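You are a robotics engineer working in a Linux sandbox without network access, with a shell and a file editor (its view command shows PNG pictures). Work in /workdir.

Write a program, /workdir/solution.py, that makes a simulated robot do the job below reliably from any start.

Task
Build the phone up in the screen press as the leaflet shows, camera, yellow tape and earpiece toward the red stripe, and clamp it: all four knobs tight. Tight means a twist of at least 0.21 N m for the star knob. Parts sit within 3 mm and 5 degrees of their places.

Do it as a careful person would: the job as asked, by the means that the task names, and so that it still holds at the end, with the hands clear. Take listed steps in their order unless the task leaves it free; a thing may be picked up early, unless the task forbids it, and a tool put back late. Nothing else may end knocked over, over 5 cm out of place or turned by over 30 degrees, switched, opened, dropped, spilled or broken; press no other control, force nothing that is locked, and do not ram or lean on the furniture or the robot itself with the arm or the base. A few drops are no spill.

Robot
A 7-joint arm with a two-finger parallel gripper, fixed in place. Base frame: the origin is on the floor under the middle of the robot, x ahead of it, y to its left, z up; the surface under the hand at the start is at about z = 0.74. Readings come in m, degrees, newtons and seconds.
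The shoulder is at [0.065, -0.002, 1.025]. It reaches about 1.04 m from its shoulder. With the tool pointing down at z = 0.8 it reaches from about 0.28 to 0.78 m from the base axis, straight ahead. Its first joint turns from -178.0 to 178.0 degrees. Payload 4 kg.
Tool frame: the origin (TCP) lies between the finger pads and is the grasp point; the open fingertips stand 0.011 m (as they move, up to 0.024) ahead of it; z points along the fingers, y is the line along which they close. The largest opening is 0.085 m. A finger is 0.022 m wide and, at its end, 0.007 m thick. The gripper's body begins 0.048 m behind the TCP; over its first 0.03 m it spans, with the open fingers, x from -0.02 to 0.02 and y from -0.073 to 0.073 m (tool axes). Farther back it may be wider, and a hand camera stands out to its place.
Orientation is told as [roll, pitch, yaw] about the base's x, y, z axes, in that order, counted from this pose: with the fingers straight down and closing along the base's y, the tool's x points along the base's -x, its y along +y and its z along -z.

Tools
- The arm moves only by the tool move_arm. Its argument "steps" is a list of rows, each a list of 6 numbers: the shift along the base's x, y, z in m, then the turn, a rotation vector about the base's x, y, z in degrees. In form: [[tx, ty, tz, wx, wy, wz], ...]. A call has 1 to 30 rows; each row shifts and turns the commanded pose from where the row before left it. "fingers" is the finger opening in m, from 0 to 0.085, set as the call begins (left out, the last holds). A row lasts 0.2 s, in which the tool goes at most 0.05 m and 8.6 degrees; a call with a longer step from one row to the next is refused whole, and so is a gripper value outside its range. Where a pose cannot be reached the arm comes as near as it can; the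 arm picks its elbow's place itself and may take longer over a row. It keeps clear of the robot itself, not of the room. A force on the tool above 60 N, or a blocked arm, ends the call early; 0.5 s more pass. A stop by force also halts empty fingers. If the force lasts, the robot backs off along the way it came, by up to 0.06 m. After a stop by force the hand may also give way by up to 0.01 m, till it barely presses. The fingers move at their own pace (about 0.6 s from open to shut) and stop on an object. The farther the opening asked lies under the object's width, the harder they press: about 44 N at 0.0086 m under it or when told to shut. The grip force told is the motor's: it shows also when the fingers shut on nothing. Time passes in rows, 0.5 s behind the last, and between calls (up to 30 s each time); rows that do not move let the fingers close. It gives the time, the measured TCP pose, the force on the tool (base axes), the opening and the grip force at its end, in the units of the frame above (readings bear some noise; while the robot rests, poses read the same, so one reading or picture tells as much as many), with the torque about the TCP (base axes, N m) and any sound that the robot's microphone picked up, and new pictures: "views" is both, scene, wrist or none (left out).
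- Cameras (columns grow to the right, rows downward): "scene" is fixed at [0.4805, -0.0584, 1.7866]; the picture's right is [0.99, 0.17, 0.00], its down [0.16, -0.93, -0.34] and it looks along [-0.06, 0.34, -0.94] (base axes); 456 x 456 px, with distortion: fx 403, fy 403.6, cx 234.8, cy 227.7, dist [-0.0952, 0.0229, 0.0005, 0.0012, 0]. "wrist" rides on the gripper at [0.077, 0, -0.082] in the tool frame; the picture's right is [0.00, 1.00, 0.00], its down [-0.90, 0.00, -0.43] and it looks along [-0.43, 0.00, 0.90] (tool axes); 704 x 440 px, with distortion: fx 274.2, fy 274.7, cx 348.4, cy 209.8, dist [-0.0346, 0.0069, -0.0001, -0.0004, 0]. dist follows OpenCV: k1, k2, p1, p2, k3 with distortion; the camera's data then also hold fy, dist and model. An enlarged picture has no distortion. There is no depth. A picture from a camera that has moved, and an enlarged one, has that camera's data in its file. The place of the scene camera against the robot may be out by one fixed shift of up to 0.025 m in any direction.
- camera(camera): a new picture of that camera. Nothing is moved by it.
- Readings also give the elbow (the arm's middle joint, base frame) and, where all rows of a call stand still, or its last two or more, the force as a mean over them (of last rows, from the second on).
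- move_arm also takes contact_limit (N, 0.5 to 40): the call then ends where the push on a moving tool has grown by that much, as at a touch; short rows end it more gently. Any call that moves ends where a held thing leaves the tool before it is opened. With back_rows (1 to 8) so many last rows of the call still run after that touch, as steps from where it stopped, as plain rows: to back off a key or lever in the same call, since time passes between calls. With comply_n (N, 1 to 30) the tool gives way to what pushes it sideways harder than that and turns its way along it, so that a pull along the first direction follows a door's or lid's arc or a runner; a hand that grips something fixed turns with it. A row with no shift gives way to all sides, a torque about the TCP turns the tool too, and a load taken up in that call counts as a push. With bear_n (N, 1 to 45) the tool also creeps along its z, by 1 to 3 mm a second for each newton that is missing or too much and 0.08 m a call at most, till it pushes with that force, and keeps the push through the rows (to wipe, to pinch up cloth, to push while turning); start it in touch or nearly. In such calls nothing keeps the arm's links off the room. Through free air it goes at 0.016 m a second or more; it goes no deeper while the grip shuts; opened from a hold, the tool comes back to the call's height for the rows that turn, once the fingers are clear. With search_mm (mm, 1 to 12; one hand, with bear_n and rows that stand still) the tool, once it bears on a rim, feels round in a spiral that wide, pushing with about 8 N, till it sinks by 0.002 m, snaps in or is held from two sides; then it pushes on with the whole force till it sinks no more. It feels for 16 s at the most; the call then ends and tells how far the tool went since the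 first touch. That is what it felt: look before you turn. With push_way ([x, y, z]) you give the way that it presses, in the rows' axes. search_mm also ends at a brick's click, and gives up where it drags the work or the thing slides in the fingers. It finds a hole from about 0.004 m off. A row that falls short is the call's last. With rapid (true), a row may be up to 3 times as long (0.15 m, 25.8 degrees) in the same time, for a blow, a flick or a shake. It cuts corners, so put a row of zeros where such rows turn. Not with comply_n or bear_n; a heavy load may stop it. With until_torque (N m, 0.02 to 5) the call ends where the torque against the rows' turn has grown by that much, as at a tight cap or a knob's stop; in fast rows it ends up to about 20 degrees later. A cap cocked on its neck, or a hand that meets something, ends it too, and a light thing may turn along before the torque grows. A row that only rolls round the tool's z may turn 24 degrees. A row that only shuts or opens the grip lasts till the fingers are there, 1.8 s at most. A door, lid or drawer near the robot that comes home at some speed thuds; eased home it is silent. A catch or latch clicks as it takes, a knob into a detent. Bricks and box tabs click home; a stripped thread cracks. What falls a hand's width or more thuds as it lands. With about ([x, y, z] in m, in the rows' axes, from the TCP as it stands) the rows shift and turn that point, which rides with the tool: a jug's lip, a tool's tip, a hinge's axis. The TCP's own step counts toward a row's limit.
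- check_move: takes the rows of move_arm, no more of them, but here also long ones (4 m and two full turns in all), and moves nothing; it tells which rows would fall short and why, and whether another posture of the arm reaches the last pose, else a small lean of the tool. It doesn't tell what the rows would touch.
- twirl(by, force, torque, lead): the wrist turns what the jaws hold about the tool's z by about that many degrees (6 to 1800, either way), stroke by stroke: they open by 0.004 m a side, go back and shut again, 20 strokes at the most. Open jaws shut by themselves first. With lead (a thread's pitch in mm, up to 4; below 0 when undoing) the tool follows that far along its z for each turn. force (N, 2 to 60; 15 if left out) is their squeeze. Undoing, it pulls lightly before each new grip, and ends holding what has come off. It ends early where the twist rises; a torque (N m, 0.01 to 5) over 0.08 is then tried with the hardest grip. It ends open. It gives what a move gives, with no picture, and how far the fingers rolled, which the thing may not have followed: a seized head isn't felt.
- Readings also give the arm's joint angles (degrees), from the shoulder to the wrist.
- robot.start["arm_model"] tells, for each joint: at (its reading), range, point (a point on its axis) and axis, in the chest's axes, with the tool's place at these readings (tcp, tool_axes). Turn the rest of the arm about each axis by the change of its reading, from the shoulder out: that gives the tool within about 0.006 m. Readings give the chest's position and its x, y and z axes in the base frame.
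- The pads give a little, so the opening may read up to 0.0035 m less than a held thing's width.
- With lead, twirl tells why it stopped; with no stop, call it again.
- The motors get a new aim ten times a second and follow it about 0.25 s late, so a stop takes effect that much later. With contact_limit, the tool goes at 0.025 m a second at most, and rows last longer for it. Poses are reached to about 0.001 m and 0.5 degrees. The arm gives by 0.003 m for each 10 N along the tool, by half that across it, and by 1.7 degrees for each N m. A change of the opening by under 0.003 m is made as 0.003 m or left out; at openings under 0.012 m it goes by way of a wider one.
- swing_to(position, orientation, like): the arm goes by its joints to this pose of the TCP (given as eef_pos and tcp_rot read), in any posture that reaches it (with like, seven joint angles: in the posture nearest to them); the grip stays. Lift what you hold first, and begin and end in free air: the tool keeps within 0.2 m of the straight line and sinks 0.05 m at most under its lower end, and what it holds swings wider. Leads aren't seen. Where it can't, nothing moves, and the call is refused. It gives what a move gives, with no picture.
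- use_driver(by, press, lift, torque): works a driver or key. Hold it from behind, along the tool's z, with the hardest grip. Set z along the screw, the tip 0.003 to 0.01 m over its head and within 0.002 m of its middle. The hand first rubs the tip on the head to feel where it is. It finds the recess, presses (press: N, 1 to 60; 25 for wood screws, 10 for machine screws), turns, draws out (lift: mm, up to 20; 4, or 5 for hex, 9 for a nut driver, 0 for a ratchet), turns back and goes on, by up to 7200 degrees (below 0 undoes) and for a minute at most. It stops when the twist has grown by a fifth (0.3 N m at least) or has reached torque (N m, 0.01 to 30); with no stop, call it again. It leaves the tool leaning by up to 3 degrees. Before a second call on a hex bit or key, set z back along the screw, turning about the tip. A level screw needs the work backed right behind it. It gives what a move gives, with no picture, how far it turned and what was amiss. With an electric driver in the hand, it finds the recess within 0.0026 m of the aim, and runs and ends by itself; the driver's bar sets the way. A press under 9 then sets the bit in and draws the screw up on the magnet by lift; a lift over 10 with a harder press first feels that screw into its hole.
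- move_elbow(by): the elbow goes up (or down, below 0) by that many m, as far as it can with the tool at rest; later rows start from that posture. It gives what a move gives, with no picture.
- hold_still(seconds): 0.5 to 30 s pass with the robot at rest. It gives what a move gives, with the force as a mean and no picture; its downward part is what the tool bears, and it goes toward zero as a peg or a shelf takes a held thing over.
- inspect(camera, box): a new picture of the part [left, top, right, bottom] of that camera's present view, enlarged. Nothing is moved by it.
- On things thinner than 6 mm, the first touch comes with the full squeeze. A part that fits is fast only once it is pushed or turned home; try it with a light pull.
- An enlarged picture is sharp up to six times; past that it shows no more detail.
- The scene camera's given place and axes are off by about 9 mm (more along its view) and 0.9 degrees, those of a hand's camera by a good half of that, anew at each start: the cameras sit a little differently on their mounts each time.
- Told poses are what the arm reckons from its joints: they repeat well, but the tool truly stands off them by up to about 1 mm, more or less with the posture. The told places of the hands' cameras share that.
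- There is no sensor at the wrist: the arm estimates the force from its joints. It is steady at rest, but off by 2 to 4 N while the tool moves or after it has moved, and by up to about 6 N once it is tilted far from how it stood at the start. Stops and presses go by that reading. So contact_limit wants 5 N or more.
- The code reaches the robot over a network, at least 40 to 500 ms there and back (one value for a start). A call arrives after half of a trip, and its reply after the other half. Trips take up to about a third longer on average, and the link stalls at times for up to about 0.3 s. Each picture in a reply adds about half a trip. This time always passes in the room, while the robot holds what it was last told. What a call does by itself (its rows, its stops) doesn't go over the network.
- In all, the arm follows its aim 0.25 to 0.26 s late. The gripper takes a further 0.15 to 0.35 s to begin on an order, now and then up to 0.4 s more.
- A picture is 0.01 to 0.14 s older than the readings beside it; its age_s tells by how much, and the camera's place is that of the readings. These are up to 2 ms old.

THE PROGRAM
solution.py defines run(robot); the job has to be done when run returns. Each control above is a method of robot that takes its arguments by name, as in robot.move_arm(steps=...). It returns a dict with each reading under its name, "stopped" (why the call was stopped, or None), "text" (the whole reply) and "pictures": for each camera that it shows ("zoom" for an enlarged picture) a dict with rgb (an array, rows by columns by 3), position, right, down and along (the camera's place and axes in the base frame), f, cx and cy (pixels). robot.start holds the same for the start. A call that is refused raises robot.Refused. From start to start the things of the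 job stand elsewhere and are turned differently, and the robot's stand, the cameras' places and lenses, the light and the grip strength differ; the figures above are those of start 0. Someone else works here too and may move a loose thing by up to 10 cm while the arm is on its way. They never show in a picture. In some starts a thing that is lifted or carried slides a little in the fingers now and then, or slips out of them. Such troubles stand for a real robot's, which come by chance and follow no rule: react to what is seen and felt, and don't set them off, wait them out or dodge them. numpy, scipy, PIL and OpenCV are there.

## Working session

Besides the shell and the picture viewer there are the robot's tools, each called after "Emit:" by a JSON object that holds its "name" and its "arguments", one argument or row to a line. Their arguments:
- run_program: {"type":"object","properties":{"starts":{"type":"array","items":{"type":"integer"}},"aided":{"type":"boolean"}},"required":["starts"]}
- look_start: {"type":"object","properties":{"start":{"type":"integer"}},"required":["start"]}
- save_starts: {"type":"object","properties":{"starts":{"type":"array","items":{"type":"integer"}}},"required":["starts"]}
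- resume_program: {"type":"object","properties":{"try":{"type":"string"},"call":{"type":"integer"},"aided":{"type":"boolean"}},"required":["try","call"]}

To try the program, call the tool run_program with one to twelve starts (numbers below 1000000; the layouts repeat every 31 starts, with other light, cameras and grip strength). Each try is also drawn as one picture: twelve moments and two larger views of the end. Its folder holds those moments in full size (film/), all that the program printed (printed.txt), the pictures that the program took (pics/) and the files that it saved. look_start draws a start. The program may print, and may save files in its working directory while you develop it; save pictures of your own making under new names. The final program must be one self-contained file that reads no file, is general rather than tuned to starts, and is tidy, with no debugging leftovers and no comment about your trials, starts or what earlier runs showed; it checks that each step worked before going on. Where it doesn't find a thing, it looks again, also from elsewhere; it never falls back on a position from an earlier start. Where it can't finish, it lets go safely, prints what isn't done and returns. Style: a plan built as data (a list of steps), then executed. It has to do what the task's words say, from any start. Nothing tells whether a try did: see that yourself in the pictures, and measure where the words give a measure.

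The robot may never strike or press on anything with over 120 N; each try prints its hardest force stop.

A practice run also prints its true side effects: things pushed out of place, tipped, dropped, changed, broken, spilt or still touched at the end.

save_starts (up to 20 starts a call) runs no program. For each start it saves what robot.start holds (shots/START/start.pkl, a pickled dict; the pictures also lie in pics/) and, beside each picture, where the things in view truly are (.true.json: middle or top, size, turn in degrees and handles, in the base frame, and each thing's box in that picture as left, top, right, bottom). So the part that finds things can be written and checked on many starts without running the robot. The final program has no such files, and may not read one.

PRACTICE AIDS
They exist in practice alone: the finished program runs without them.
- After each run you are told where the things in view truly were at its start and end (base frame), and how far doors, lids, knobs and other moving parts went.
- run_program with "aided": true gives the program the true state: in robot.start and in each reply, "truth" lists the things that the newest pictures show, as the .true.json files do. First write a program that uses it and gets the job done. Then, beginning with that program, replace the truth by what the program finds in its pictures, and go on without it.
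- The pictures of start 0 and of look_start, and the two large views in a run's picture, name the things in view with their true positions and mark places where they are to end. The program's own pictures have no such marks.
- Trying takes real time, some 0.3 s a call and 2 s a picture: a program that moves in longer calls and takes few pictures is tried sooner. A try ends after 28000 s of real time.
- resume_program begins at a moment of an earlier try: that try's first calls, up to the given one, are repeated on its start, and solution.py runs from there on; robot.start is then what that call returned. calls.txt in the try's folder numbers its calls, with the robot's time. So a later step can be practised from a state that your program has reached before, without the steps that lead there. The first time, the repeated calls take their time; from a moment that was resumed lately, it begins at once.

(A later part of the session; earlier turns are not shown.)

```bash
cd /workdir; cat src/70_find.py src/75_choose.py src/80_work.py
```

```text
class Finder(Scout):
    """Finds a part and measures how it lies."""

    def close_up(self, thing, border=0.006):
        if thing.shape in SMALL_PARTS:
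            return self.arm.zoom(thing.middle + rect(-22, 22, -22, 22, 0), 0)
        return self.arm.zoom(apply(thing.T, thing.shape.points), border)

    def find(self, shape):
        """A loose part of this shape, measured."""
        bench, sweeps = self.bench, [0.52, 0.64, 0.42]
        while True:
            things = [thing for thing in bench.loose if thing.shape is shape]
            if things:
                thing = min(things, key=lambda thing: thing.doubt + gap(thing.middle, self.arm.T[:3, 3]) / 4)
                if self.examine_small(thing) if shape in SMALL_PARTS else self.examine_flat(thing):
                    return thing
            elif sweeps:
                bench.find_parts(self.sweep(sweeps.pop(0)))
            else:
                raise Trouble('the part is nowhere in sight')

    def examine_small(self, thing):
        """Measure a small part and its close neighbours; tells whether it is there."""
        bench, views = self.bench, {thing: []}
        for count in range(1, 5):
            self.travel(self.viewpoint(thing.middle, (0.17, 0.21), views[thing]))
            if count == 1:
                bench.refresh([self.arm.picture()], thing.middle)
                if thing not in bench.loose:
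                    return False
                views.update({other: [] for other in bench.loose if other.rough and gap(other.middle, thing.middle) < 0.05})
            for each in views:
                views[each].append(self.close_up(each))
            if count > 1 and self.identify(thing, views[thing], 0.06 if count < 4 else 0):
                for other in list(views)[1:]:
                    self.identify(other, views[other], 0.03)
                return True
        bench.loose.remove(thing)
        bench.duds.append((thing.shape, thing.middle))
        return False

    def identify(self, thing, views, lead):
        """Set a small part's pose from its pictures, if they leave no doubt of it."""
        bench, shape = self.bench, thing.shape
        result, ahead = recognise(shape, views, thing.middle, bench.ground, bench.bodies(thing))
        if result.score < 0.6 or ahead < lead:
            return False
        T, rest = result.T, rest_of(shape, result.T)[0]
        if apart(T, rest)[1] < 5:
            foot = lowest(shape, rest)
            rest = shifted(rest, Z * np.clip(bench.ground(foot) - foot[2], -1.5 * MM, 1.5 * MM))
            T = fit(shape, rest, views, (1, 0.5), belief(rest, (2, 2, 0.03), (0.05, 0.05, 5)), bench.bodies(thing), 0.5).T
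        thing.T, thing.measured = canonical(shape, T), True
        return True

    def examine_flat(self, thing):
        """Measure a flat part; tells whether it is there."""
        bench, shape, views = self.bench, thing.shape, []
        self.travel(self.viewpoint(thing.middle, (0.22, 0.26)))
        bench.loose.remove(thing)
        found = bench.find_flat(shape, *bench.chart([self.arm.picture()], thing.middle, 0.19))
        if not found:
            return False
        thing.T = found.T
        bench.loose.append(thing)
        for count in range(1, 5):
            if count > 1:
                self.travel(self.viewpoint(thing.middle, (0.19, 0.23), views))
            views.append(self.close_up(thing, 0.015))
            if count > 1:
                starts = [flat(*thing.T[:2, 3], bench.level + height * MM, heading(thing.T[:3, 0]) + yaw)
                          for height in (REST_HEIGHT, WOOD_HEIGHT, 0) for yaw in (0, 180)]
                result = max((locate(shape, T, views, 8, belief(T, (6, 6, 3), (3, 3, 6)), bench.bodies(thing), (-3, 0, 3))
                              for T in starts), key=lambda result: result.score)
                if result.score > 0.55:
                    thing.T, thing.measured = self.laid(shape, result.T, views, bench.bodies(thing)), True
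                    return True
        bench.loose.remove(thing)
        return False

    def laid(self, shape, T, views, others):
        """A flat part's pose, made level and set on its support where it is close to that."""
        level = min((self.bench.level + height * MM for height in (REST_HEIGHT, WOOD_HEIGHT, 0)),
                    key=lambda z: abs(z - T[2, 3]))
        if angle(T[:3, 2], Z) > 2 or abs(level - T[2, 3]) > 1.5 * MM:
            return T
        T = flat(*T[:2, 3], level, heading(T[:3, 0]))
        return fit(shape, T, views, (1, 0.5), belief(T, (2, 2, 0.03), (0.02, 0.02, 3)), others, 0.5).T


# ---------------------------------------------------------------- choosing a grip

APPROACH, STEEPEST = 0.035, 53
WIDE_PLAY, NARROW_PLAY = 12 * MM, 6 * MM


@dataclass
class Move:
    """How a part is picked up, and where it goes: to its seat, or down again to be gripped anew."""
    grip: np.ndarray
    width: float
    play: float
    goal: np.ndarray
    final: bool


def headroom(T, openings, obstacles):
    """How far a tool pose must be raised for the hand to be clear of the obstacles."""
    points = apply(T, np.vstack([hand_skin(opening) for opening in openings]))
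    return next((by for by in np.arange(0, 20, 0.5) * MM if clearance(points + by * Z, obstacles, MM) > 0.7 * MM), np.inf)


class Chooser:
    """Chooses the move that takes a measured part nearest to its seat."""

    def __init__(self, chain, bench, thing, step):
        self.chain, self.bench, self.thing, self.step = chain, bench, thing, step
        self.firm, self.movable = bench.firm(thing), bench.movable(thing)
        self.spots = bench.bare_spots(thing)[:12:4]

    def reached(self, T, way):
        return all(self.chain.posture(shifted(T, share * way)) is not None for share in (0, 1))

    @staticmethod
    def swept(T, width, play, way):
        opened = apply(T, hand_skin(width + play))
        return np.vstack([apply(T, hand_skin(width))] + [opened + share * way for share in (0, 0.25, 0.5, 1)])

    def picking(self, grip, width):
        """What it costs to pick the part up by a grip, and how far to open; None if it cannot be done."""
        T = self.thing.T @ grip
        way, options = -APPROACH * T[:3, 2], []
        if self.reached(T, way):
            for cost, play in ((0, WIDE_PLAY), (0.5, NARROW_PLAY)):
                points = self.swept(T, width, play, way)
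                if clearance(points, self.firm, 2 * MM) > 0.9 * MM:
                    options.append((cost + (2 * MM - clearance(points, self.movable, 2 * MM)) / MM, play))
                    if options[-1][0] == 0:
                        break
        return min(options, default=None)

    def seating(self, grip, width):
        """A seat for the part, turned so that the hand can set it in by this grip, or None."""
        goals = [place @ flat(0, 0, 0, yaw) for place in self.bench.vacant(self.step) for yaw in self.step.yaws]
        goals = [goal for goal in goals if self.reached(goal @ grip, 0.05 * Z)]
        for goal in sorted(goals, key=lambda goal: np.abs(self.chain.posture(goal @ grip)[4:7:2]).sum()):
            if self.thing.shape in FLAT_PARTS:
                if headroom(goal @ grip, (width, width + NARROW_PLAY), self.firm) < min(self.step.entry + 9, 15) * MM:
                    return goal
            elif clearance(self.swept(goal @ grip, width, NARROW_PLAY, 0.03 * Z), self.firm + self.movable, 2 * MM) > 1.2 * MM:
                return goal

    def resting(self, grip, width, up, height):
        """A pose over a bare spot, with this direction up, that the hand can let the part go in, or None.

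        The part lies crosswise to the arm there, since the hand leans best to its sides.
        """
        shape, R = self.thing.shape, aligning(up, Z)
        across = heading(R @ (Z if abs(up[2]) < 0.93 else grip[:3, 2]))
        for side, spot in product((90, -90, 65, -65), self.spots):
            turned = turn(Z, heading(spot - self.bench.shoulder) + side - across) @ R
            goal = pose(turned, np.r_[(spot - turned @ shape.middle)[:2], spot[2] + height])
            way = -APPROACH * (goal @ grip)[:3, 2]
            if self.reached(goal @ grip, way) and clearance(
                    self.swept(goal @ grip, width, NARROW_PLAY, way), self.firm + self.movable, 2 * MM) > 0.9 * MM:
                return goal

    def candidates(self, grips):
        """Rows of a cost, a grip's index, the part's direction that is to be up and its height when let go."""
        shape, T = self.thing.shape, self.thing.T
        floor = min(self.bench.ground(self.thing.middle + 0.015 * way) for way in (X, -X, Y, -Y))
        usable = np.flatnonzero((grips.leans(T[2, :3]) < STEEPEST)
                                & (grips.lowest(T[2, :3], NARROW_PLAY) > floor - T[2, 3] + 0.9 * MM))
        grips = grips[usable]
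        base = grips.weakness + (grips.leans(T[2, :3]) / 30) ** 2
        final = grips.leans(Z) < self.step.lean
        if shape is KNOB:
            final &= np.linalg.norm(grips.poses[:, :2, 3], axis=1) < 0.5 * MM
        rows = [np.c_[base + (grips.leans(Z) / 15) ** 2, usable, np.zeros((len(usable), 4))][final]]
        now = rest_of(shape, T)[1] if shape in RESTS else 0
        for up, count, tumble in set_downs(shape) if shape in RESTS else ():
            touching = -(shape.points @ up).min()
            height = np.maximum(touching, 1.5 * MM - grips.lowest(up, NARROW_PLAY))
            cost = (base + (grips.leans(up) / 30) ** 2 + (height - touching) / (3 * MM) + (tumble / 25) ** 2
                    + 8 + 8 * count + 8 * (count >= now > 0))
            good = (grips.leans(up) < STEEPEST) & (height < touching + 6 * MM)
            rows.append(np.c_[cost, usable, np.tile(up, (len(usable), 1)), height][good])
        rows = np.vstack(rows)
        return rows[rows[:, 0].argsort()]

    def choose(self):
        grips, picks, misses = grips_of(self.thing.shape), {}, Counter()
        least, best = np.inf, None
        for cost, k, *up, height in self.candidates(grips):
            k, final = int(k), not any(up)
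            if cost >= least or (best and len(picks) > 2500):
                break
            if k not in picks:
                picks[k] = self.picking(grips.poses[k], grips.widths[k])
            if picks[k] and cost + picks[k][0] < least and misses[k] < 6:
                grip, width = grips.poses[k], grips.widths[k]
                goal = self.seating(grip, width) if final else self.resting(grip, width, np.array(up), height)
                misses[k] += goal is None
                if goal is not None:
                    least, best = cost + picks[k][0], Move(grip, width, picks[k][1], goal, final)
        if not best:
            raise Trouble('the part cannot be gripped where it lies')
        return best


# ---------------------------------------------------------------- picking up and setting in

SQUEEZE, YIELD = 9 * MM, 0.3 * MM


@dataclass
class Held:
    """A part in the fingers, and its pose in the tool's frame."""
    thing: Thing
    T: np.ndarray
    width: float

    @property
    def shape(self):
        return self.thing.shape


class Worker(Finder):
    """Brings the parts to their seats."""

    def pick(self, thing, move):
        """Grip a measured part and lift it; tells whether it was still there."""
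        arm, bench, shape = self.arm, self.bench, thing.shape
        arm.fingers(move.width + move.play)
        self.travel(thing.T @ move.grip @ pose(p=-APPROACH * Z))
        prior = belief(thing.T, (2, 2, 0.03), (0.03, 0.03, 0.03 if shape is SPACER else 2))
        result = locate(shape, thing.T, [self.close_up(thing)], 4, prior, bench.bodies(thing))
        if result.score < 0.4 or apart(result.T, thing.T)[0] > 3 * MM:
            return False
        thing.T = result.T
        T = thing.T @ move.grip
        arm.line(T @ pose(p=-10 * MM * Z), 0.01, contact_limit=10)
        arm.line(T, 2 * MM, contact_limit=8)
        if apart(arm.T, T)[0] > 2 * MM:
            arm.line(T @ pose(p=-APPROACH * Z))
            raise Trouble('the fingers met something on their way to the part')
        arm.fingers(move.width - SQUEEZE)
        off = apply(inv(T), arm.T[:3, 3]) * [1, 0, 1]
        self.held = Held(thing, shifted(inv(move.grip), -off), move.width)
        bench.loose.remove(thing)
        self.regard()
        arm.shift(0.03 * Z, 0.01)
        return True

    def regard(self):
        """Measure how the part sits in the fingers; tells how far it has moved in them.

        One picture shows well where a small part is across the line of sight, but poorly how far
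        off it is. So its height is taken as before, unless it has slid.
        """
        arm, held = self.arm, self.held
        if abs(arm.opening - held.width + 1.5 * MM) > 3.5 * MM:
            raise Slip('the part is not in the fingers')
        arm.rest()
        shape = SQUASHED_PAD if held.shape is PAD else held.shape
        view = arm.zoom(apply(arm.T @ held.T, shape.points), 0.012)
        T, axes = arm.T @ held.T, arm.T[:3, :3]
        if held.shape in FLAT_PARTS:
            result = max((locate(shape, nudged(T, np.r_[0, 0, -sunk * MM, axes[:, 1] * np.radians(tip)]), [view], 9,
                                 belief(T, (9, 2, 9), (2, 15, 2), axes), axes=axes.T[:2])
                          for sunk in (0, 4) for tip in (0, -5, 5)), key=lambda result: result.score)
        else:
            result = locate(shape, T, [view], 8, belief(T, (3, 1, 0.1), (0.3, 1.5, 0.7), axes), axes=axes.T[:2])
            if abs((result.T - T)[:3, 3] @ axes[:, 0]) > 1 * MM or result.score < 0.45:
                result = fit(shape, result.T, [view], (2, 1, 0.6, 0.4), belief(T, (1.2, 1, 1.2), (0.3, 2, 0.7), axes))
        if result.score < 0.3:
            raise Trouble('the part does not sit in the fingers as it should')
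        held.T = inv(arm.T) @ result.T
        return apart(result.T, T)[0]

    def sight(self, step, goal):
        """A seat's pose as the camera sees it from here."""
        bench = self.bench
        guide = next((thing for thing in bench.built if thing.shape is step.guide), Thing(PRESS, bench.press))
        view = self.arm.zoom(apply(guide.T, guide.shape.points))
        others = placed(self.held.shape, self.arm.T @ self.held.T)
        others += [(solid, thing.T) for thing in bench.built if thing is not guide for solid in thing.solids]
        result = fit(guide.shape, guide.T, [view], (2.5, 1.5, 0.8, 0.5),
                     belief(guide.T, (1, 1, 0.2), (0.05, 0.05, 0.3)), others)
        return result.T @ inv(guide.T) @ goal if result.score > 0.5 else goal

    def let_go(self, play=NARROW_PLAY, way=None):
        arm, held = self.arm, self.held
        held.thing.T, self.held = arm.T @ held.T, None
        arm.fingers(max(held.width + play, arm.opening))
        arm.shift(-APPROACH * arm.T[:3, 2] if way is None else way, 0.008)
        return held.thing

    def set_down(self, goal):
        """Put the held part on a bare spot."""
        arm = self.arm
        self.travel(shifted(goal @ inv(self.held.T), 0.02 * Z))
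        self.regard()
        T = goal @ inv(self.held.T)
        arm.line(shifted(T, 4 * MM * Z), 0.005)
        arm.line(T, 1 * MM, contact_limit=5)
        thing = self.let_go()
        thing.T, thing.measured, thing.doubt = pose(p=thing.middle), False, -1.0
        self.bench.loose.append(thing)

    def lower(self, level, push):
        """Sink to a level in short steps, giving way to a sloping rim; tells how far over it the hand was held up."""
        arm, give = self.arm, push * YIELD
        while True:
            lag = arm.T[:3, 3] - arm.aim[:3, 3]
            left = arm.aim[2, 3] - level + give
            if lag[2] > max(give, 2 * MM) or left < 0.1 * MM:
                return arm.T[2, 3] - level
            aside = lag * [1, 1, 0] * (lag[2] > 1.2 * MM)
            if not arm.shift(aside - min(left, 2.5 * MM) * Z, 1.3 * MM):
                return arm.T[2, 3] - level

    def bring(self, step, goal):
        """Carry the held part over its seat. The phone's parts stay low and pass between the studs."""
        arm, held, press = self.arm, self.held, self.bench.press
        if held.shape in PHONE_PARTS:
            side = np.sign(apply(inv(press), arm.T[:3, 3])[0])
            gate = pose(goal[:3, :3], apply(press, [side * (0.05 + held.shape.points[:, 0].max()), 0, 0.033]))
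            self.travel(gate @ inv(held.T))
            self.regard()
            arm.line(shifted(goal, Z * (gate - goal)[2, 3]) @ inv(held.T), 0.015)
        else:
            self.travel(shifted(goal @ inv(held.T), (step.entry + 18) * MM * Z))

    def line_up(self, step, goal):
        """Hold the part right over its seat; tells the tool's pose at the seat and how high it must stay over that."""
        arm, held = self.arm, self.held
        for count in range(5):
            self.regard()
            T = self.sight(step, goal) @ inv(held.T)
            drop = step.thread * MM
            if held.shape in FLAT_PARTS:
                drop = headroom(T, (arm.opening, held.width + NARROW_PLAY), self.bench.firm())
            if drop == np.inf:
                raise Trouble('the hand has no room at the seat')
            over = shifted(T, max((step.entry + 3.5) * MM, drop) * Z)
            if count == 4 or (count and gap(over[:3, 3], arm.T[:3, 3]) < 0.3 * MM and apart(over, arm.T)[0] < MM):
                return T, drop
            arm.settle(over)

    def set_in(self, step, goal):
        """Lower the held part into its seat and let it go."""
        arm, held = self.arm, self.held
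        self.bring(step, goal)
        for attempt in range(4):
            T, drop = self.line_up(step, goal)
            level, allowed = T[2, 3] + drop, max(0.4 * (step.entry * MM - drop), 2.5 * MM)
            short = self.lower(level, step.push if drop <= step.thread * MM else 0)
            if self.regard() > 1 * MM:
                short = np.inf
            elif short > allowed and attempt:
                arm.rows([REST] * 3, bear_n=step.push, search_mm=3)
                short = arm.T[2, 3] - level
            if short < allowed:
                break
            arm.shift(Z * (T[2, 3] + (step.entry + 6) * MM - arm.aim[2, 3]), 0.004)
        else:
            raise Trouble('the part does not go into its seat')
        if step.thread:
            self.twirl((step.thread - 0.8) / LEAD * 360, 0.08)
        self.let_go(way=0.04 * Z)

    def twirl(self, degrees, torque):
        """Screw a knob down; tells whether the twist rose to the torque, and how far the fingers rolled."""
        arm = self.arm
        reading = arm.note(arm.robot.twirl(by=float(np.clip(degrees, 6, 1800)), force=15, torque=torque, lead=LEAD))
        arm.aim = arm.T
        return 'twist' in str(reading['stopped']), abs(reading.get('fingers rolled', degrees))

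    def inspect(self, thing, step, goal):
        """Look at a part that was set in; tells whether it sits in its seat."""
        bench, shape, views = self.bench, thing.shape, []
        thing.T = goal
        for count in range(1, 5):
            self.travel(self.viewpoint(thing.middle, (0.19, 0.23), views))
            views.append(self.close_up(thing))
            if count > 1:
                spins = SPINS[KNOB] if shape is KNOB else (0,)
                result = max((locate(shape, shifted(goal, lift * MM * Z), views, 3, belief(goal, (3, 3, 3), (5, 5, 60 if shape is KNOB else 3)),
                                     bench.bodies(), spins) for lift in (0, 3)), key=lambda result: result.score)
                aimed = goal @ flat(0, 0, 0, heading((inv(goal) @ result.T)[:3, 0]) if step.yaws is ANY_YAW else 0)
                off = np.linalg.norm(apply(result.T, shape.points) - apply(aimed, shape.points), axis=1).max()
                self.seen = result, off
                if result.score > 0.5 and off < 3 * MM:
                    thing.T = shifted(aimed, Z * (result.T - goal)[2, 3] * (shape is KNOB))
                    return True
        return False

    def advance(self, step):
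        """Take one part of a step to its seat, or to where it can be gripped better."""
        bench = self.bench
        thing = self.find(step.shape)
        move = Chooser(self.arm.chain, bench, thing, step).choose()
        if not self.pick(thing, move):
            raise Trouble('the part is not where it was')
        if not move.final:
            return self.set_down(move.goal)
        self.set_in(step, move.goal)
        bench.built.append(thing)
        if not self.inspect(thing, step, move.goal):
            bench.built.remove(thing)
            bench.loose.append(thing)
            raise Trouble('the part does not sit in its seat')

    def recover(self):
        """Get the hand free after trouble, and look where the part has got to."""
        arm, bench = self.arm, self.bench
        thing = self.let_go(way=0.05 * Z)
        place = apply(thing.T, thing.shape.middle)
        if thing.shape in FLAT_PARTS:
            thing.T = shifted(thing.T, Z * (bench.ground(place) - thing.T[2, 3]))
            bench.loose.append(thing)
        else:
            self.travel(self.viewpoint(np.r_[place[:2], bench.level], (0.28, 0.24)))
            bench.refresh([arm.picture()], place, 0.22)

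    def fit_parts(self, step):
        troubles = 0
        while self.bench.vacant(step):
            try:
                self.advance(step)
            except Trouble as trouble:
                print(f'{step.name}: {trouble}')
                troubles += 1
                if troubles > 5:
                    raise
                if self.held:
                    self.recover()

    def turn_knob(self, knob, degrees, torque):
        """Turn a knob that sits on its stud; tells whether it held against the torque."""
        arm = self.arm
        T = pose(turn(Z, heading(self.outward(knob.middle)) - 90) @ DOWN, apply(knob.T, [0, 0, 5 * MM + fingertip(0.0285)]))
        arm.fingers(0.042)
        self.travel(shifted(T, 0.03 * Z))
        arm.line(T, 0.005, contact_limit=10)
        if apart(arm.T, T)[0] > 3 * MM:
            arm.shift(0.03 * Z)
            raise Trouble('the fingers met something on their way to the knob')
        held, rolled = self.twirl(degrees, torque)
        arm.shift(0.03 * Z, 0.01)
        return held and rolled < 25

    def clamp(self, step):
        bench = self.bench
        seats = [bench.press @ step.knobs.seats[k] for k in (0, 2, 1, 3)]
        knobs = [min(bench.built, key=lambda thing: (thing.shape is not KNOB, apart(thing.T, T)[0])) for T in seats]
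        turns = [step.turn + max((knob.T - T)[2, 3] / MM - 0.8, 0) / LEAD * 360 for knob, T in zip(knobs, seats)]
        for _ in range(12):
            if all([self.turn_knob(knob, degrees, step.torque) for knob, degrees in zip(knobs, turns)]):
                return
            turns = [step.turn] * 4
        raise Trouble('the knobs do not get tight')

    def do(self, step):
        {Fitting: self.fit_parts, Clamping: self.clamp}[type(step)](step)
```

```bash
cd /workdir; cat dev/rec.py dev/t4.py dev/t7.py dev/mkres.py dev/viz.py dev/v1.py dev/v2.py; ls runs | tail -20; du -sh runs; df -h . | tail -1
```

```text
import pickle,time as _time,os as _os
LOG=[]
TAG=['']
NAMES={id(v):k for k,v in list(globals().items()) if isinstance(v,Shape)}
np.set_printoptions(suppress=True,precision=2,linewidth=170)
def show(T): return '%s yaw %.1f tilt %.1f'%(np.round(T[:3,3]*1000,1),heading(T[:3,0]),angle(T[:3,2],Z))
def sd(A,B):
    d=difference(inv(B)@A,np.eye(4)); return '%s %s'%(np.round(d[:3]*1000,2),np.round(np.degrees(d[3:]),1))
def dump_bench(b):
    th=lambda t:(NAMES[id(t.shape)],t.T,t.measured)
    return dict(level=b.level,outline=b.outline,fixtures={NAMES[id(k)]:v for k,v in b.fixtures.items()},loose=[th(t) for t in b.loose],built=[th(t) for t in b.built],spots=b.spots)
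def save(**extra):
    pickle.dump(LOG,open('log.pkl','wb')); pickle.dump(dict(extra,reads=READS,start=W[0].arm.robot.start),open('extra.pkl','wb'))
W=[None]
_view=Arm.view
def _logged(self,picture):
    v=_view(self,picture); w=W[0]; ok,enc=cv2.imencode('.png',picture['rgb'])
    LOG.append(dict(pic=dict(picture,rgb=None),png=enc,T=self.T,opening=self.opening,mount=self.mount,tag=TAG[0],t=self.reading['t'],call=CALLS[0],
                    bench=w and dict(dump_bench(w.bench),spots=None),held=w and w.held and (NAMES[id(w.held.shape)],w.held.T)))
    v.n=len(LOG)-1; return v
Arm.view=_logged
CALLS=[0]
READS=[]
class Spy:
    def __init__(s,r): s.r=r; s.start=r.start; s.Refused=r.Refused; s.truth=None
    def __getattr__(s,n):
        def call(**k):
            try: o=getattr(s.r,n)(**k)
            except s.Refused as e: print('   REFUSED',n,e); raise
            finally: CALLS[0]+=1
            READS.append((CALLS[0],n,k,{a:b for a,b in o.items() if a!='pictures'}))
            if o.get('truth'): s.truth=o['truth']
            if n=='twirl' or o.get('stopped') or k.get('bear_n') or 'sound' in o:
                print('   #%d'%CALLS[0],n,{a:b for a,b in k.items() if a not in ('steps','position','orientation','like')},'->',o.get('stopped'),np.array(o['eef_pos'])*1e3,'F',o['wrist_force'],'M',o['wrist_torque'],'op %.1f'%(o['opening']*1e3),o.get('sound',''),{a:b for a,b in o.items() if a in ('fingers rolled','strokes')} or '')
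            return o
        return call
def _wrap(cls,name,after=None):
    f=getattr(cls,name)
    def g(self,*a,**k):
        old=TAG[0]; TAG[0]=name; pre=(W[0].held.T.copy() if W[0].held else None)
        try: r=f(self,*a,**k)
        finally: TAG[0]=old
        if after: print(' %s #%d p%d'%(name,CALLS[0],len(LOG)-1),after(self,a,r,pre))
        return r
    setattr(cls,name,g)
LAST=[None]
_fit=fit
def fit(*a,**k):
    LAST[0]=_fit(*a,**k); return LAST[0]
def _nm(t): return NAMES[id(t.shape)]
_wrap(Worker,'sweep'); _wrap(Worker,'calibrate',lambda s,a,r,p:show(s.bench.press))
_wrap(Worker,'examine_small',lambda s,a,r,p:'%s %s %s'%(_nm(a[0]),r,show(a[0].T)))
_wrap(Worker,'examine_flat',lambda s,a,r,p:'%s %s %s %.2f'%(_nm(a[0]),r,show(a[0].T),LAST[0].score))
_wrap(Chooser,'choose',lambda s,a,m,p:'w%.0f+%.0f %.0f>%.0f %s'%(m.width*1e3,m.play*1e3,angle((s.thing.T@m.grip)[:3,2],-Z),angle((m.goal@m.grip)[:3,2],-Z),'seat' if m.final else 'down '+show(m.goal)))
_wrap(Worker,'pick',lambda s,a,r,p:'%s %.2f op %.1f grip %.0f'%(r,LAST[0].score,s.arm.opening*1e3,s.arm.reading['gripper_force']))
_wrap(Worker,'regard',lambda s,a,r,p:'%.2f %s op %.1f'%(LAST[0].score,np.r_[(apply(s.held.T,s.held.shape.middle)-apply(p,s.held.shape.middle))*1e3,np.degrees(difference(s.held.T,p)[3:])],s.arm.opening*1e3))
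_wrap(Worker,'sight',lambda s,a,r,p:'%.2f %s'%(LAST[0].score,sd(r,a[1])))
_wrap(Worker,'inspect',lambda s,a,r,p:'%s %.2f off %.1f %s'%(r,s.seen[0].score,s.seen[1]*1e3,sd(s.seen[0].T,a[2])))
_let=Worker.let_go
def _let_go(self,*a,**k):
    print(' let_go #%d'%CALLS[0],show(inv(self.bench.press)@self.arm.T@self.held.T),'F',self.arm.force); return _let(self,*a,**k)
Worker.let_go=_let_go
_wrap(Worker,'lower',lambda s,a,r,p:'short %.1f lag %s F %s'%(r*1e3,(s.arm.T[:3,3]-s.arm.aim[:3,3])*1e3,s.arm.force))
def run(robot):
    w=W[0]=Worker(Spy(robot)); t0=_time.time()
    try:
        w.survey()
        for step in PLAN:
            print('==',step.name); w.do(step)
        print('DONE')
    except Trouble as e:
        print('TROUBLE',e)
    except Exception:
        import traceback; print('CRASH',traceback.format_exc())
    finally:
        print('t',w.arm.reading['t'],'real',_time.time()-t0,'cpu',_time.process_time())
        save(bench=dump_bench(w.bench),mount=w.arm.mount)
        print('\n'*3000)
def run(robot):
    w=resumed(robot); arm=w.arm; P=w.bench.press
    def pr(tag): print(tag,show(inv(P)@arm.T@w.held.T),'lag',(P[:3,:3].T@(arm.T-arm.aim)[:3,3])*1e3,'F',P[:3,:3].T@arm.force,'M',arm.reading['wrist_torque'],'op',arm.opening)
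    try:
        step=PLAN[-1]
        thing=w.find(KNOB); m=Chooser(arm.chain,w.bench,thing,step).choose(); print(m.grip)
        w.pick(thing,m); w.bring(step,m.goal); g=w.sight(step,m.goal); w.regard()
        arm.settle(shifted(g@inv(w.held.T),11*MM*Z)); pr('settled')
        for k in range(7):
            arm.shift(-1*MM*Z,1.3*MM); arm.rest(); pr('down')
        arm.zoom(apply(g,rect(-22,22,-22,22,10)))
        for k in range(5):
            o=arm.note(arm.robot.twirl(by=720,force=15,torque=0.3,lead=1.25)); arm.aim=arm.T; print(o['text']); pr('twirl')
            arm.zoom(apply(g,rect(-22,22,-22,22,10)))
        arm.shift(0.04*Z)
    finally:
        save(bench=dump_bench(w.bench),mount=w.arm.mount); print('\n'*3000)
# mkres.py RUN CALL -> dev/_state.py : state of the program at that call
import sys,pickle,base64,zlib,glob,re,os
import numpy as np
run=glob.glob('/workdir/runs/%s*'%sys.argv[1])[0]; call=int(sys.argv[2])
L=pickle.load(open(run+'/log.pkl','rb')); E=pickle.load(open(run+'/extra.pkl','rb'))
n=int(re.search(r'start(\d+)',run).group(1))
st=E.get('start') or pickle.load(open('/workdir/shots/%d/start.pkl'%n,'rb'))
st=dict(st); pic=dict(st['pictures']['wrist']); pic['rgb']=np.zeros_like(pic['rgb']); st['pictures']={'wrist':pic}
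l=next((l for l in L if l['call']>call),L[-1])
d=dict(start=st,bench=dict(l['bench'],spots=E['bench']['spots']),held=l['held'],mount=l['mount'],call=call)
print(l['tag'],l['call'],l['held'] and l['held'][0],[t[0] for t in d['bench']['built']],[t[0] for t in d['bench']['loose']])
open('/workdir/dev/_state.py','w').write('''
import base64,zlib
STATE=pickle.loads(zlib.decompress(base64.b64decode(%r)))
def resumed(robot,width=None):
    spy=Spy(robot); spy.start=STATE['start']; w=W[0]=Worker(spy); b,d=w.bench,STATE['bench']; G=globals()
    b.level,b.outline,b.spots=d['level'],d['outline'],d['spots']
    b.fixtures={G[k]:v for k,v in d['fixtures'].items()}
    b.loose=[Thing(G[k],T,m) for k,T,m in d['loose']]; b.built=[Thing(G[k],T,m) for k,T,m in d['built']]
    w.arm.mount=STATE['mount']; CALLS[0]=STATE['call']; w.arm.rest(); w.arm.aim=w.arm.T
    if STATE['held']: w.held=Held(Thing(G[STATE['held'][0]],w.arm.T@STATE['held'][1],True),STATE['held'][1],width or w.arm.opening)
    return w
'''%base64.b64encode(zlib.compress(pickle.dumps(d))).decode())
import cv2,numpy as np,pickle,glob,os,sys
sys.path.insert(0,'/workdir/dev')
from mont import mont
def load(upto='99'):
    src=''.join(open(f).read() for f in sorted(glob.glob('/workdir/src/*.py')) if os.path.basename(f)[:2]<=upto)
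    open('/workdir/dev/_sol.py','w').write(src)
    import importlib,_sol; importlib.reload(_sol); return _sol
def overlay(S,view,items,others=(),gamma=0.7,reach=None):
    im=np.ascontiguousarray((255*(view.rgb/255.)**gamma).astype('u1'))
    for shape,T in items:
        p,px,n,t=S.edges_in_view(shape,T,view,others)
        for a,b in zip(px,n):
            cv2.circle(im,tuple(np.int32(a*16)),14,(0,255,0),-1,cv2.LINE_AA,4)
        if reach:
            m=S.match(shape,T,view,reach*1e-3,others); e=m.errors(T)*m.scale
            for a,b,k,w in zip(px,n,e,m.weights):
                if w<0.15: cv2.circle(im,tuple(np.int32(a*16)),24,(255,0,255),-1,cv2.LINE_AA,4)
                else: cv2.line(im,tuple(np.int32(a*16)),tuple(np.int32((a-b*k)*16)),(255,0,0),1,cv2.LINE_AA,4)
    return im
def rectify(S,view,T,x0,x1,y0,y1,z,res=8,grid=10):
    xs=np.arange(x0,x1,1/res); ys=np.arange(y1,y0,-1/res); A,B=np.meshgrid(xs,ys)
    im=view.sample(view.rgb,view.project(S.apply(T,np.stack([A,B,0*A+z],-1)*1e-3)))
    im=np.ascontiguousarray((255*(im/255.)**0.7).astype('u1'))
    if grid:
        for g in range(int(np.ceil(x0/grid))*grid,int(x1),grid):
            u=int(round((g-x0)*res)); im[::4,u]=(255,255,0); cv2.putText(im,str(g),(u+1,10),0,.35,(255,0,0))
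        for g in range(int(np.ceil(y0/grid))*grid,int(y1),grid):
            u=min(int(round((y1-g)*res)),len(ys)-1); im[u,::4]=(255,255,0); cv2.putText(im,str(g),(0,u-1),0,.35,(255,0,0))
    return im
def views_of(S,L,mount=None):
    for l in L:
        if l['pic']['rgb'] is None: l['pic']['rgb']=cv2.imdecode(l['png'],1)
    return [S.View(l['pic'],l['mount'] if mount is None else mount,[(h,l['T']) for h in S.hand_solids(l['opening'])]) for l in L]
def bench_of(S,d):
    b=S.Bench(np.array([.06,0,1.025])); b.level,b.outline=d['level'],d['outline']
    b.fixtures={getattr(S,k):v for k,v in d['fixtures'].items()}
    b.loose=[S.Thing(getattr(S,k),T,m) for k,T,m in d['loose']]; b.built=[S.Thing(getattr(S,k),T,m) for k,T,m in d['built']]
    return b
def run_of(f): return pickle.load(open(f+'/log.pkl','rb')),pickle.load(open(f+'/extra.pkl','rb'))
COL=np.array([(0,140,120),(200,150,90),(0,0,255),(255,255,0),(255,0,0),(128,128,128),(127,127,127),(-128,-128,-128)],float)
def paint(S,ch): return np.ascontiguousarray(np.clip(np.dstack([ch.shares[p] for p in S.PAINTS])@COL,0,255).astype('u1')[::-1])
# overlay of held part / things on logged pictures:  v1.py run cols idx...
import sys; sys.path.insert(0,'dev')
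from viz import *
S=load('89'); L,E=run_of(sys.argv[1]); ims=[]
cols=int(sys.argv[2])
for a in sys.argv[3:]:
    raw=a.endswith('r'); k=int(a.rstrip('r')); l=L[k]; v=views_of(S,[l])[0]
    nxt=L[k+1] if k+1<len(L) and l['tag']=='regard' and L[k+1]['held'] else l
    items=[]
    if nxt['held']: items=[(getattr(S,nxt['held'][0]),l['T']@nxt['held'][1])]
    else:
        b=bench_of(S,(L[k+1] if k+1<len(L) else l)['bench']); items=[(t.shape,t.T) for t in b.loose+b.built if not t.rough]
    im=overlay(S,v,[] if raw else items,reach=None)
    cv2.putText(im,'%d %s'%(k,l['tag']),(5,20),0,.7,(255,255,255),2)
    ims.append(im if cols<3 else cv2.resize(im,None,fx=2/cols,fy=2/cols,interpolation=cv2.INTER_AREA))
mont(ims,'dev/m.png',cols)
# zoomed overlay of held part and press at a few pictures, with free fits
import sys; sys.path.insert(0,'dev')
from viz import *
S=load('89'); L,E=run_of(sys.argv[1]); ims=[]; np.set_printoptions(suppress=True,precision=2,linewidth=170)
cols=int(sys.argv[2]); P=E['bench']['fixtures']['PRESS']
for k in map(int,sys.argv[3:]):
    l=L[k]; v=views_of(S,[l])[0]; nxt=L[k+1] if L[k+1]['held'] else l
    sh=getattr(S,nxt['held'][0]); T=l['T']@nxt['held'][1]; ax=l['T'][:3,:3]
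    r=S.fit(sh,T,[v],(2,1,.6,.4,.3),S.belief(T,(5,5,5),(3,5,3),ax)); d=S.difference(S.inv(l['T'])@r.T,nxt['held'][1])
    print(k,l['tag'],(S.inv(P)@T)[:3,3]*1e3,'free %.2f'%r.score,(S.inv(l['T'])@r.T)[:3,3]*1e3,d[:3]*1e3,np.degrees(d[3:]),(S.inv(P)@r.T)[:3,3]*1e3)
    im=overlay(S,v,[(sh,T),(S.PRESS,P)],reach=1,others=[])
    cv2.putText(im,'%d %s'%(k,l['tag']),(5,20),0,.7,(255,255,255),2); ims.append(im)
mont(ims,'dev/m.png',cols)
015_start0
016_start13
016_start3
017_start13
018_start1
018_start13
019_start1
020_start1
021_start1
022_start1
022_start13
022_start2
023_start2
024_start2
025_start2
026_start2
027_start0
027_start1
027_start2
027_start4
2.4G	runs
/dev/vda        252G  3.8G   78G   5% /
```

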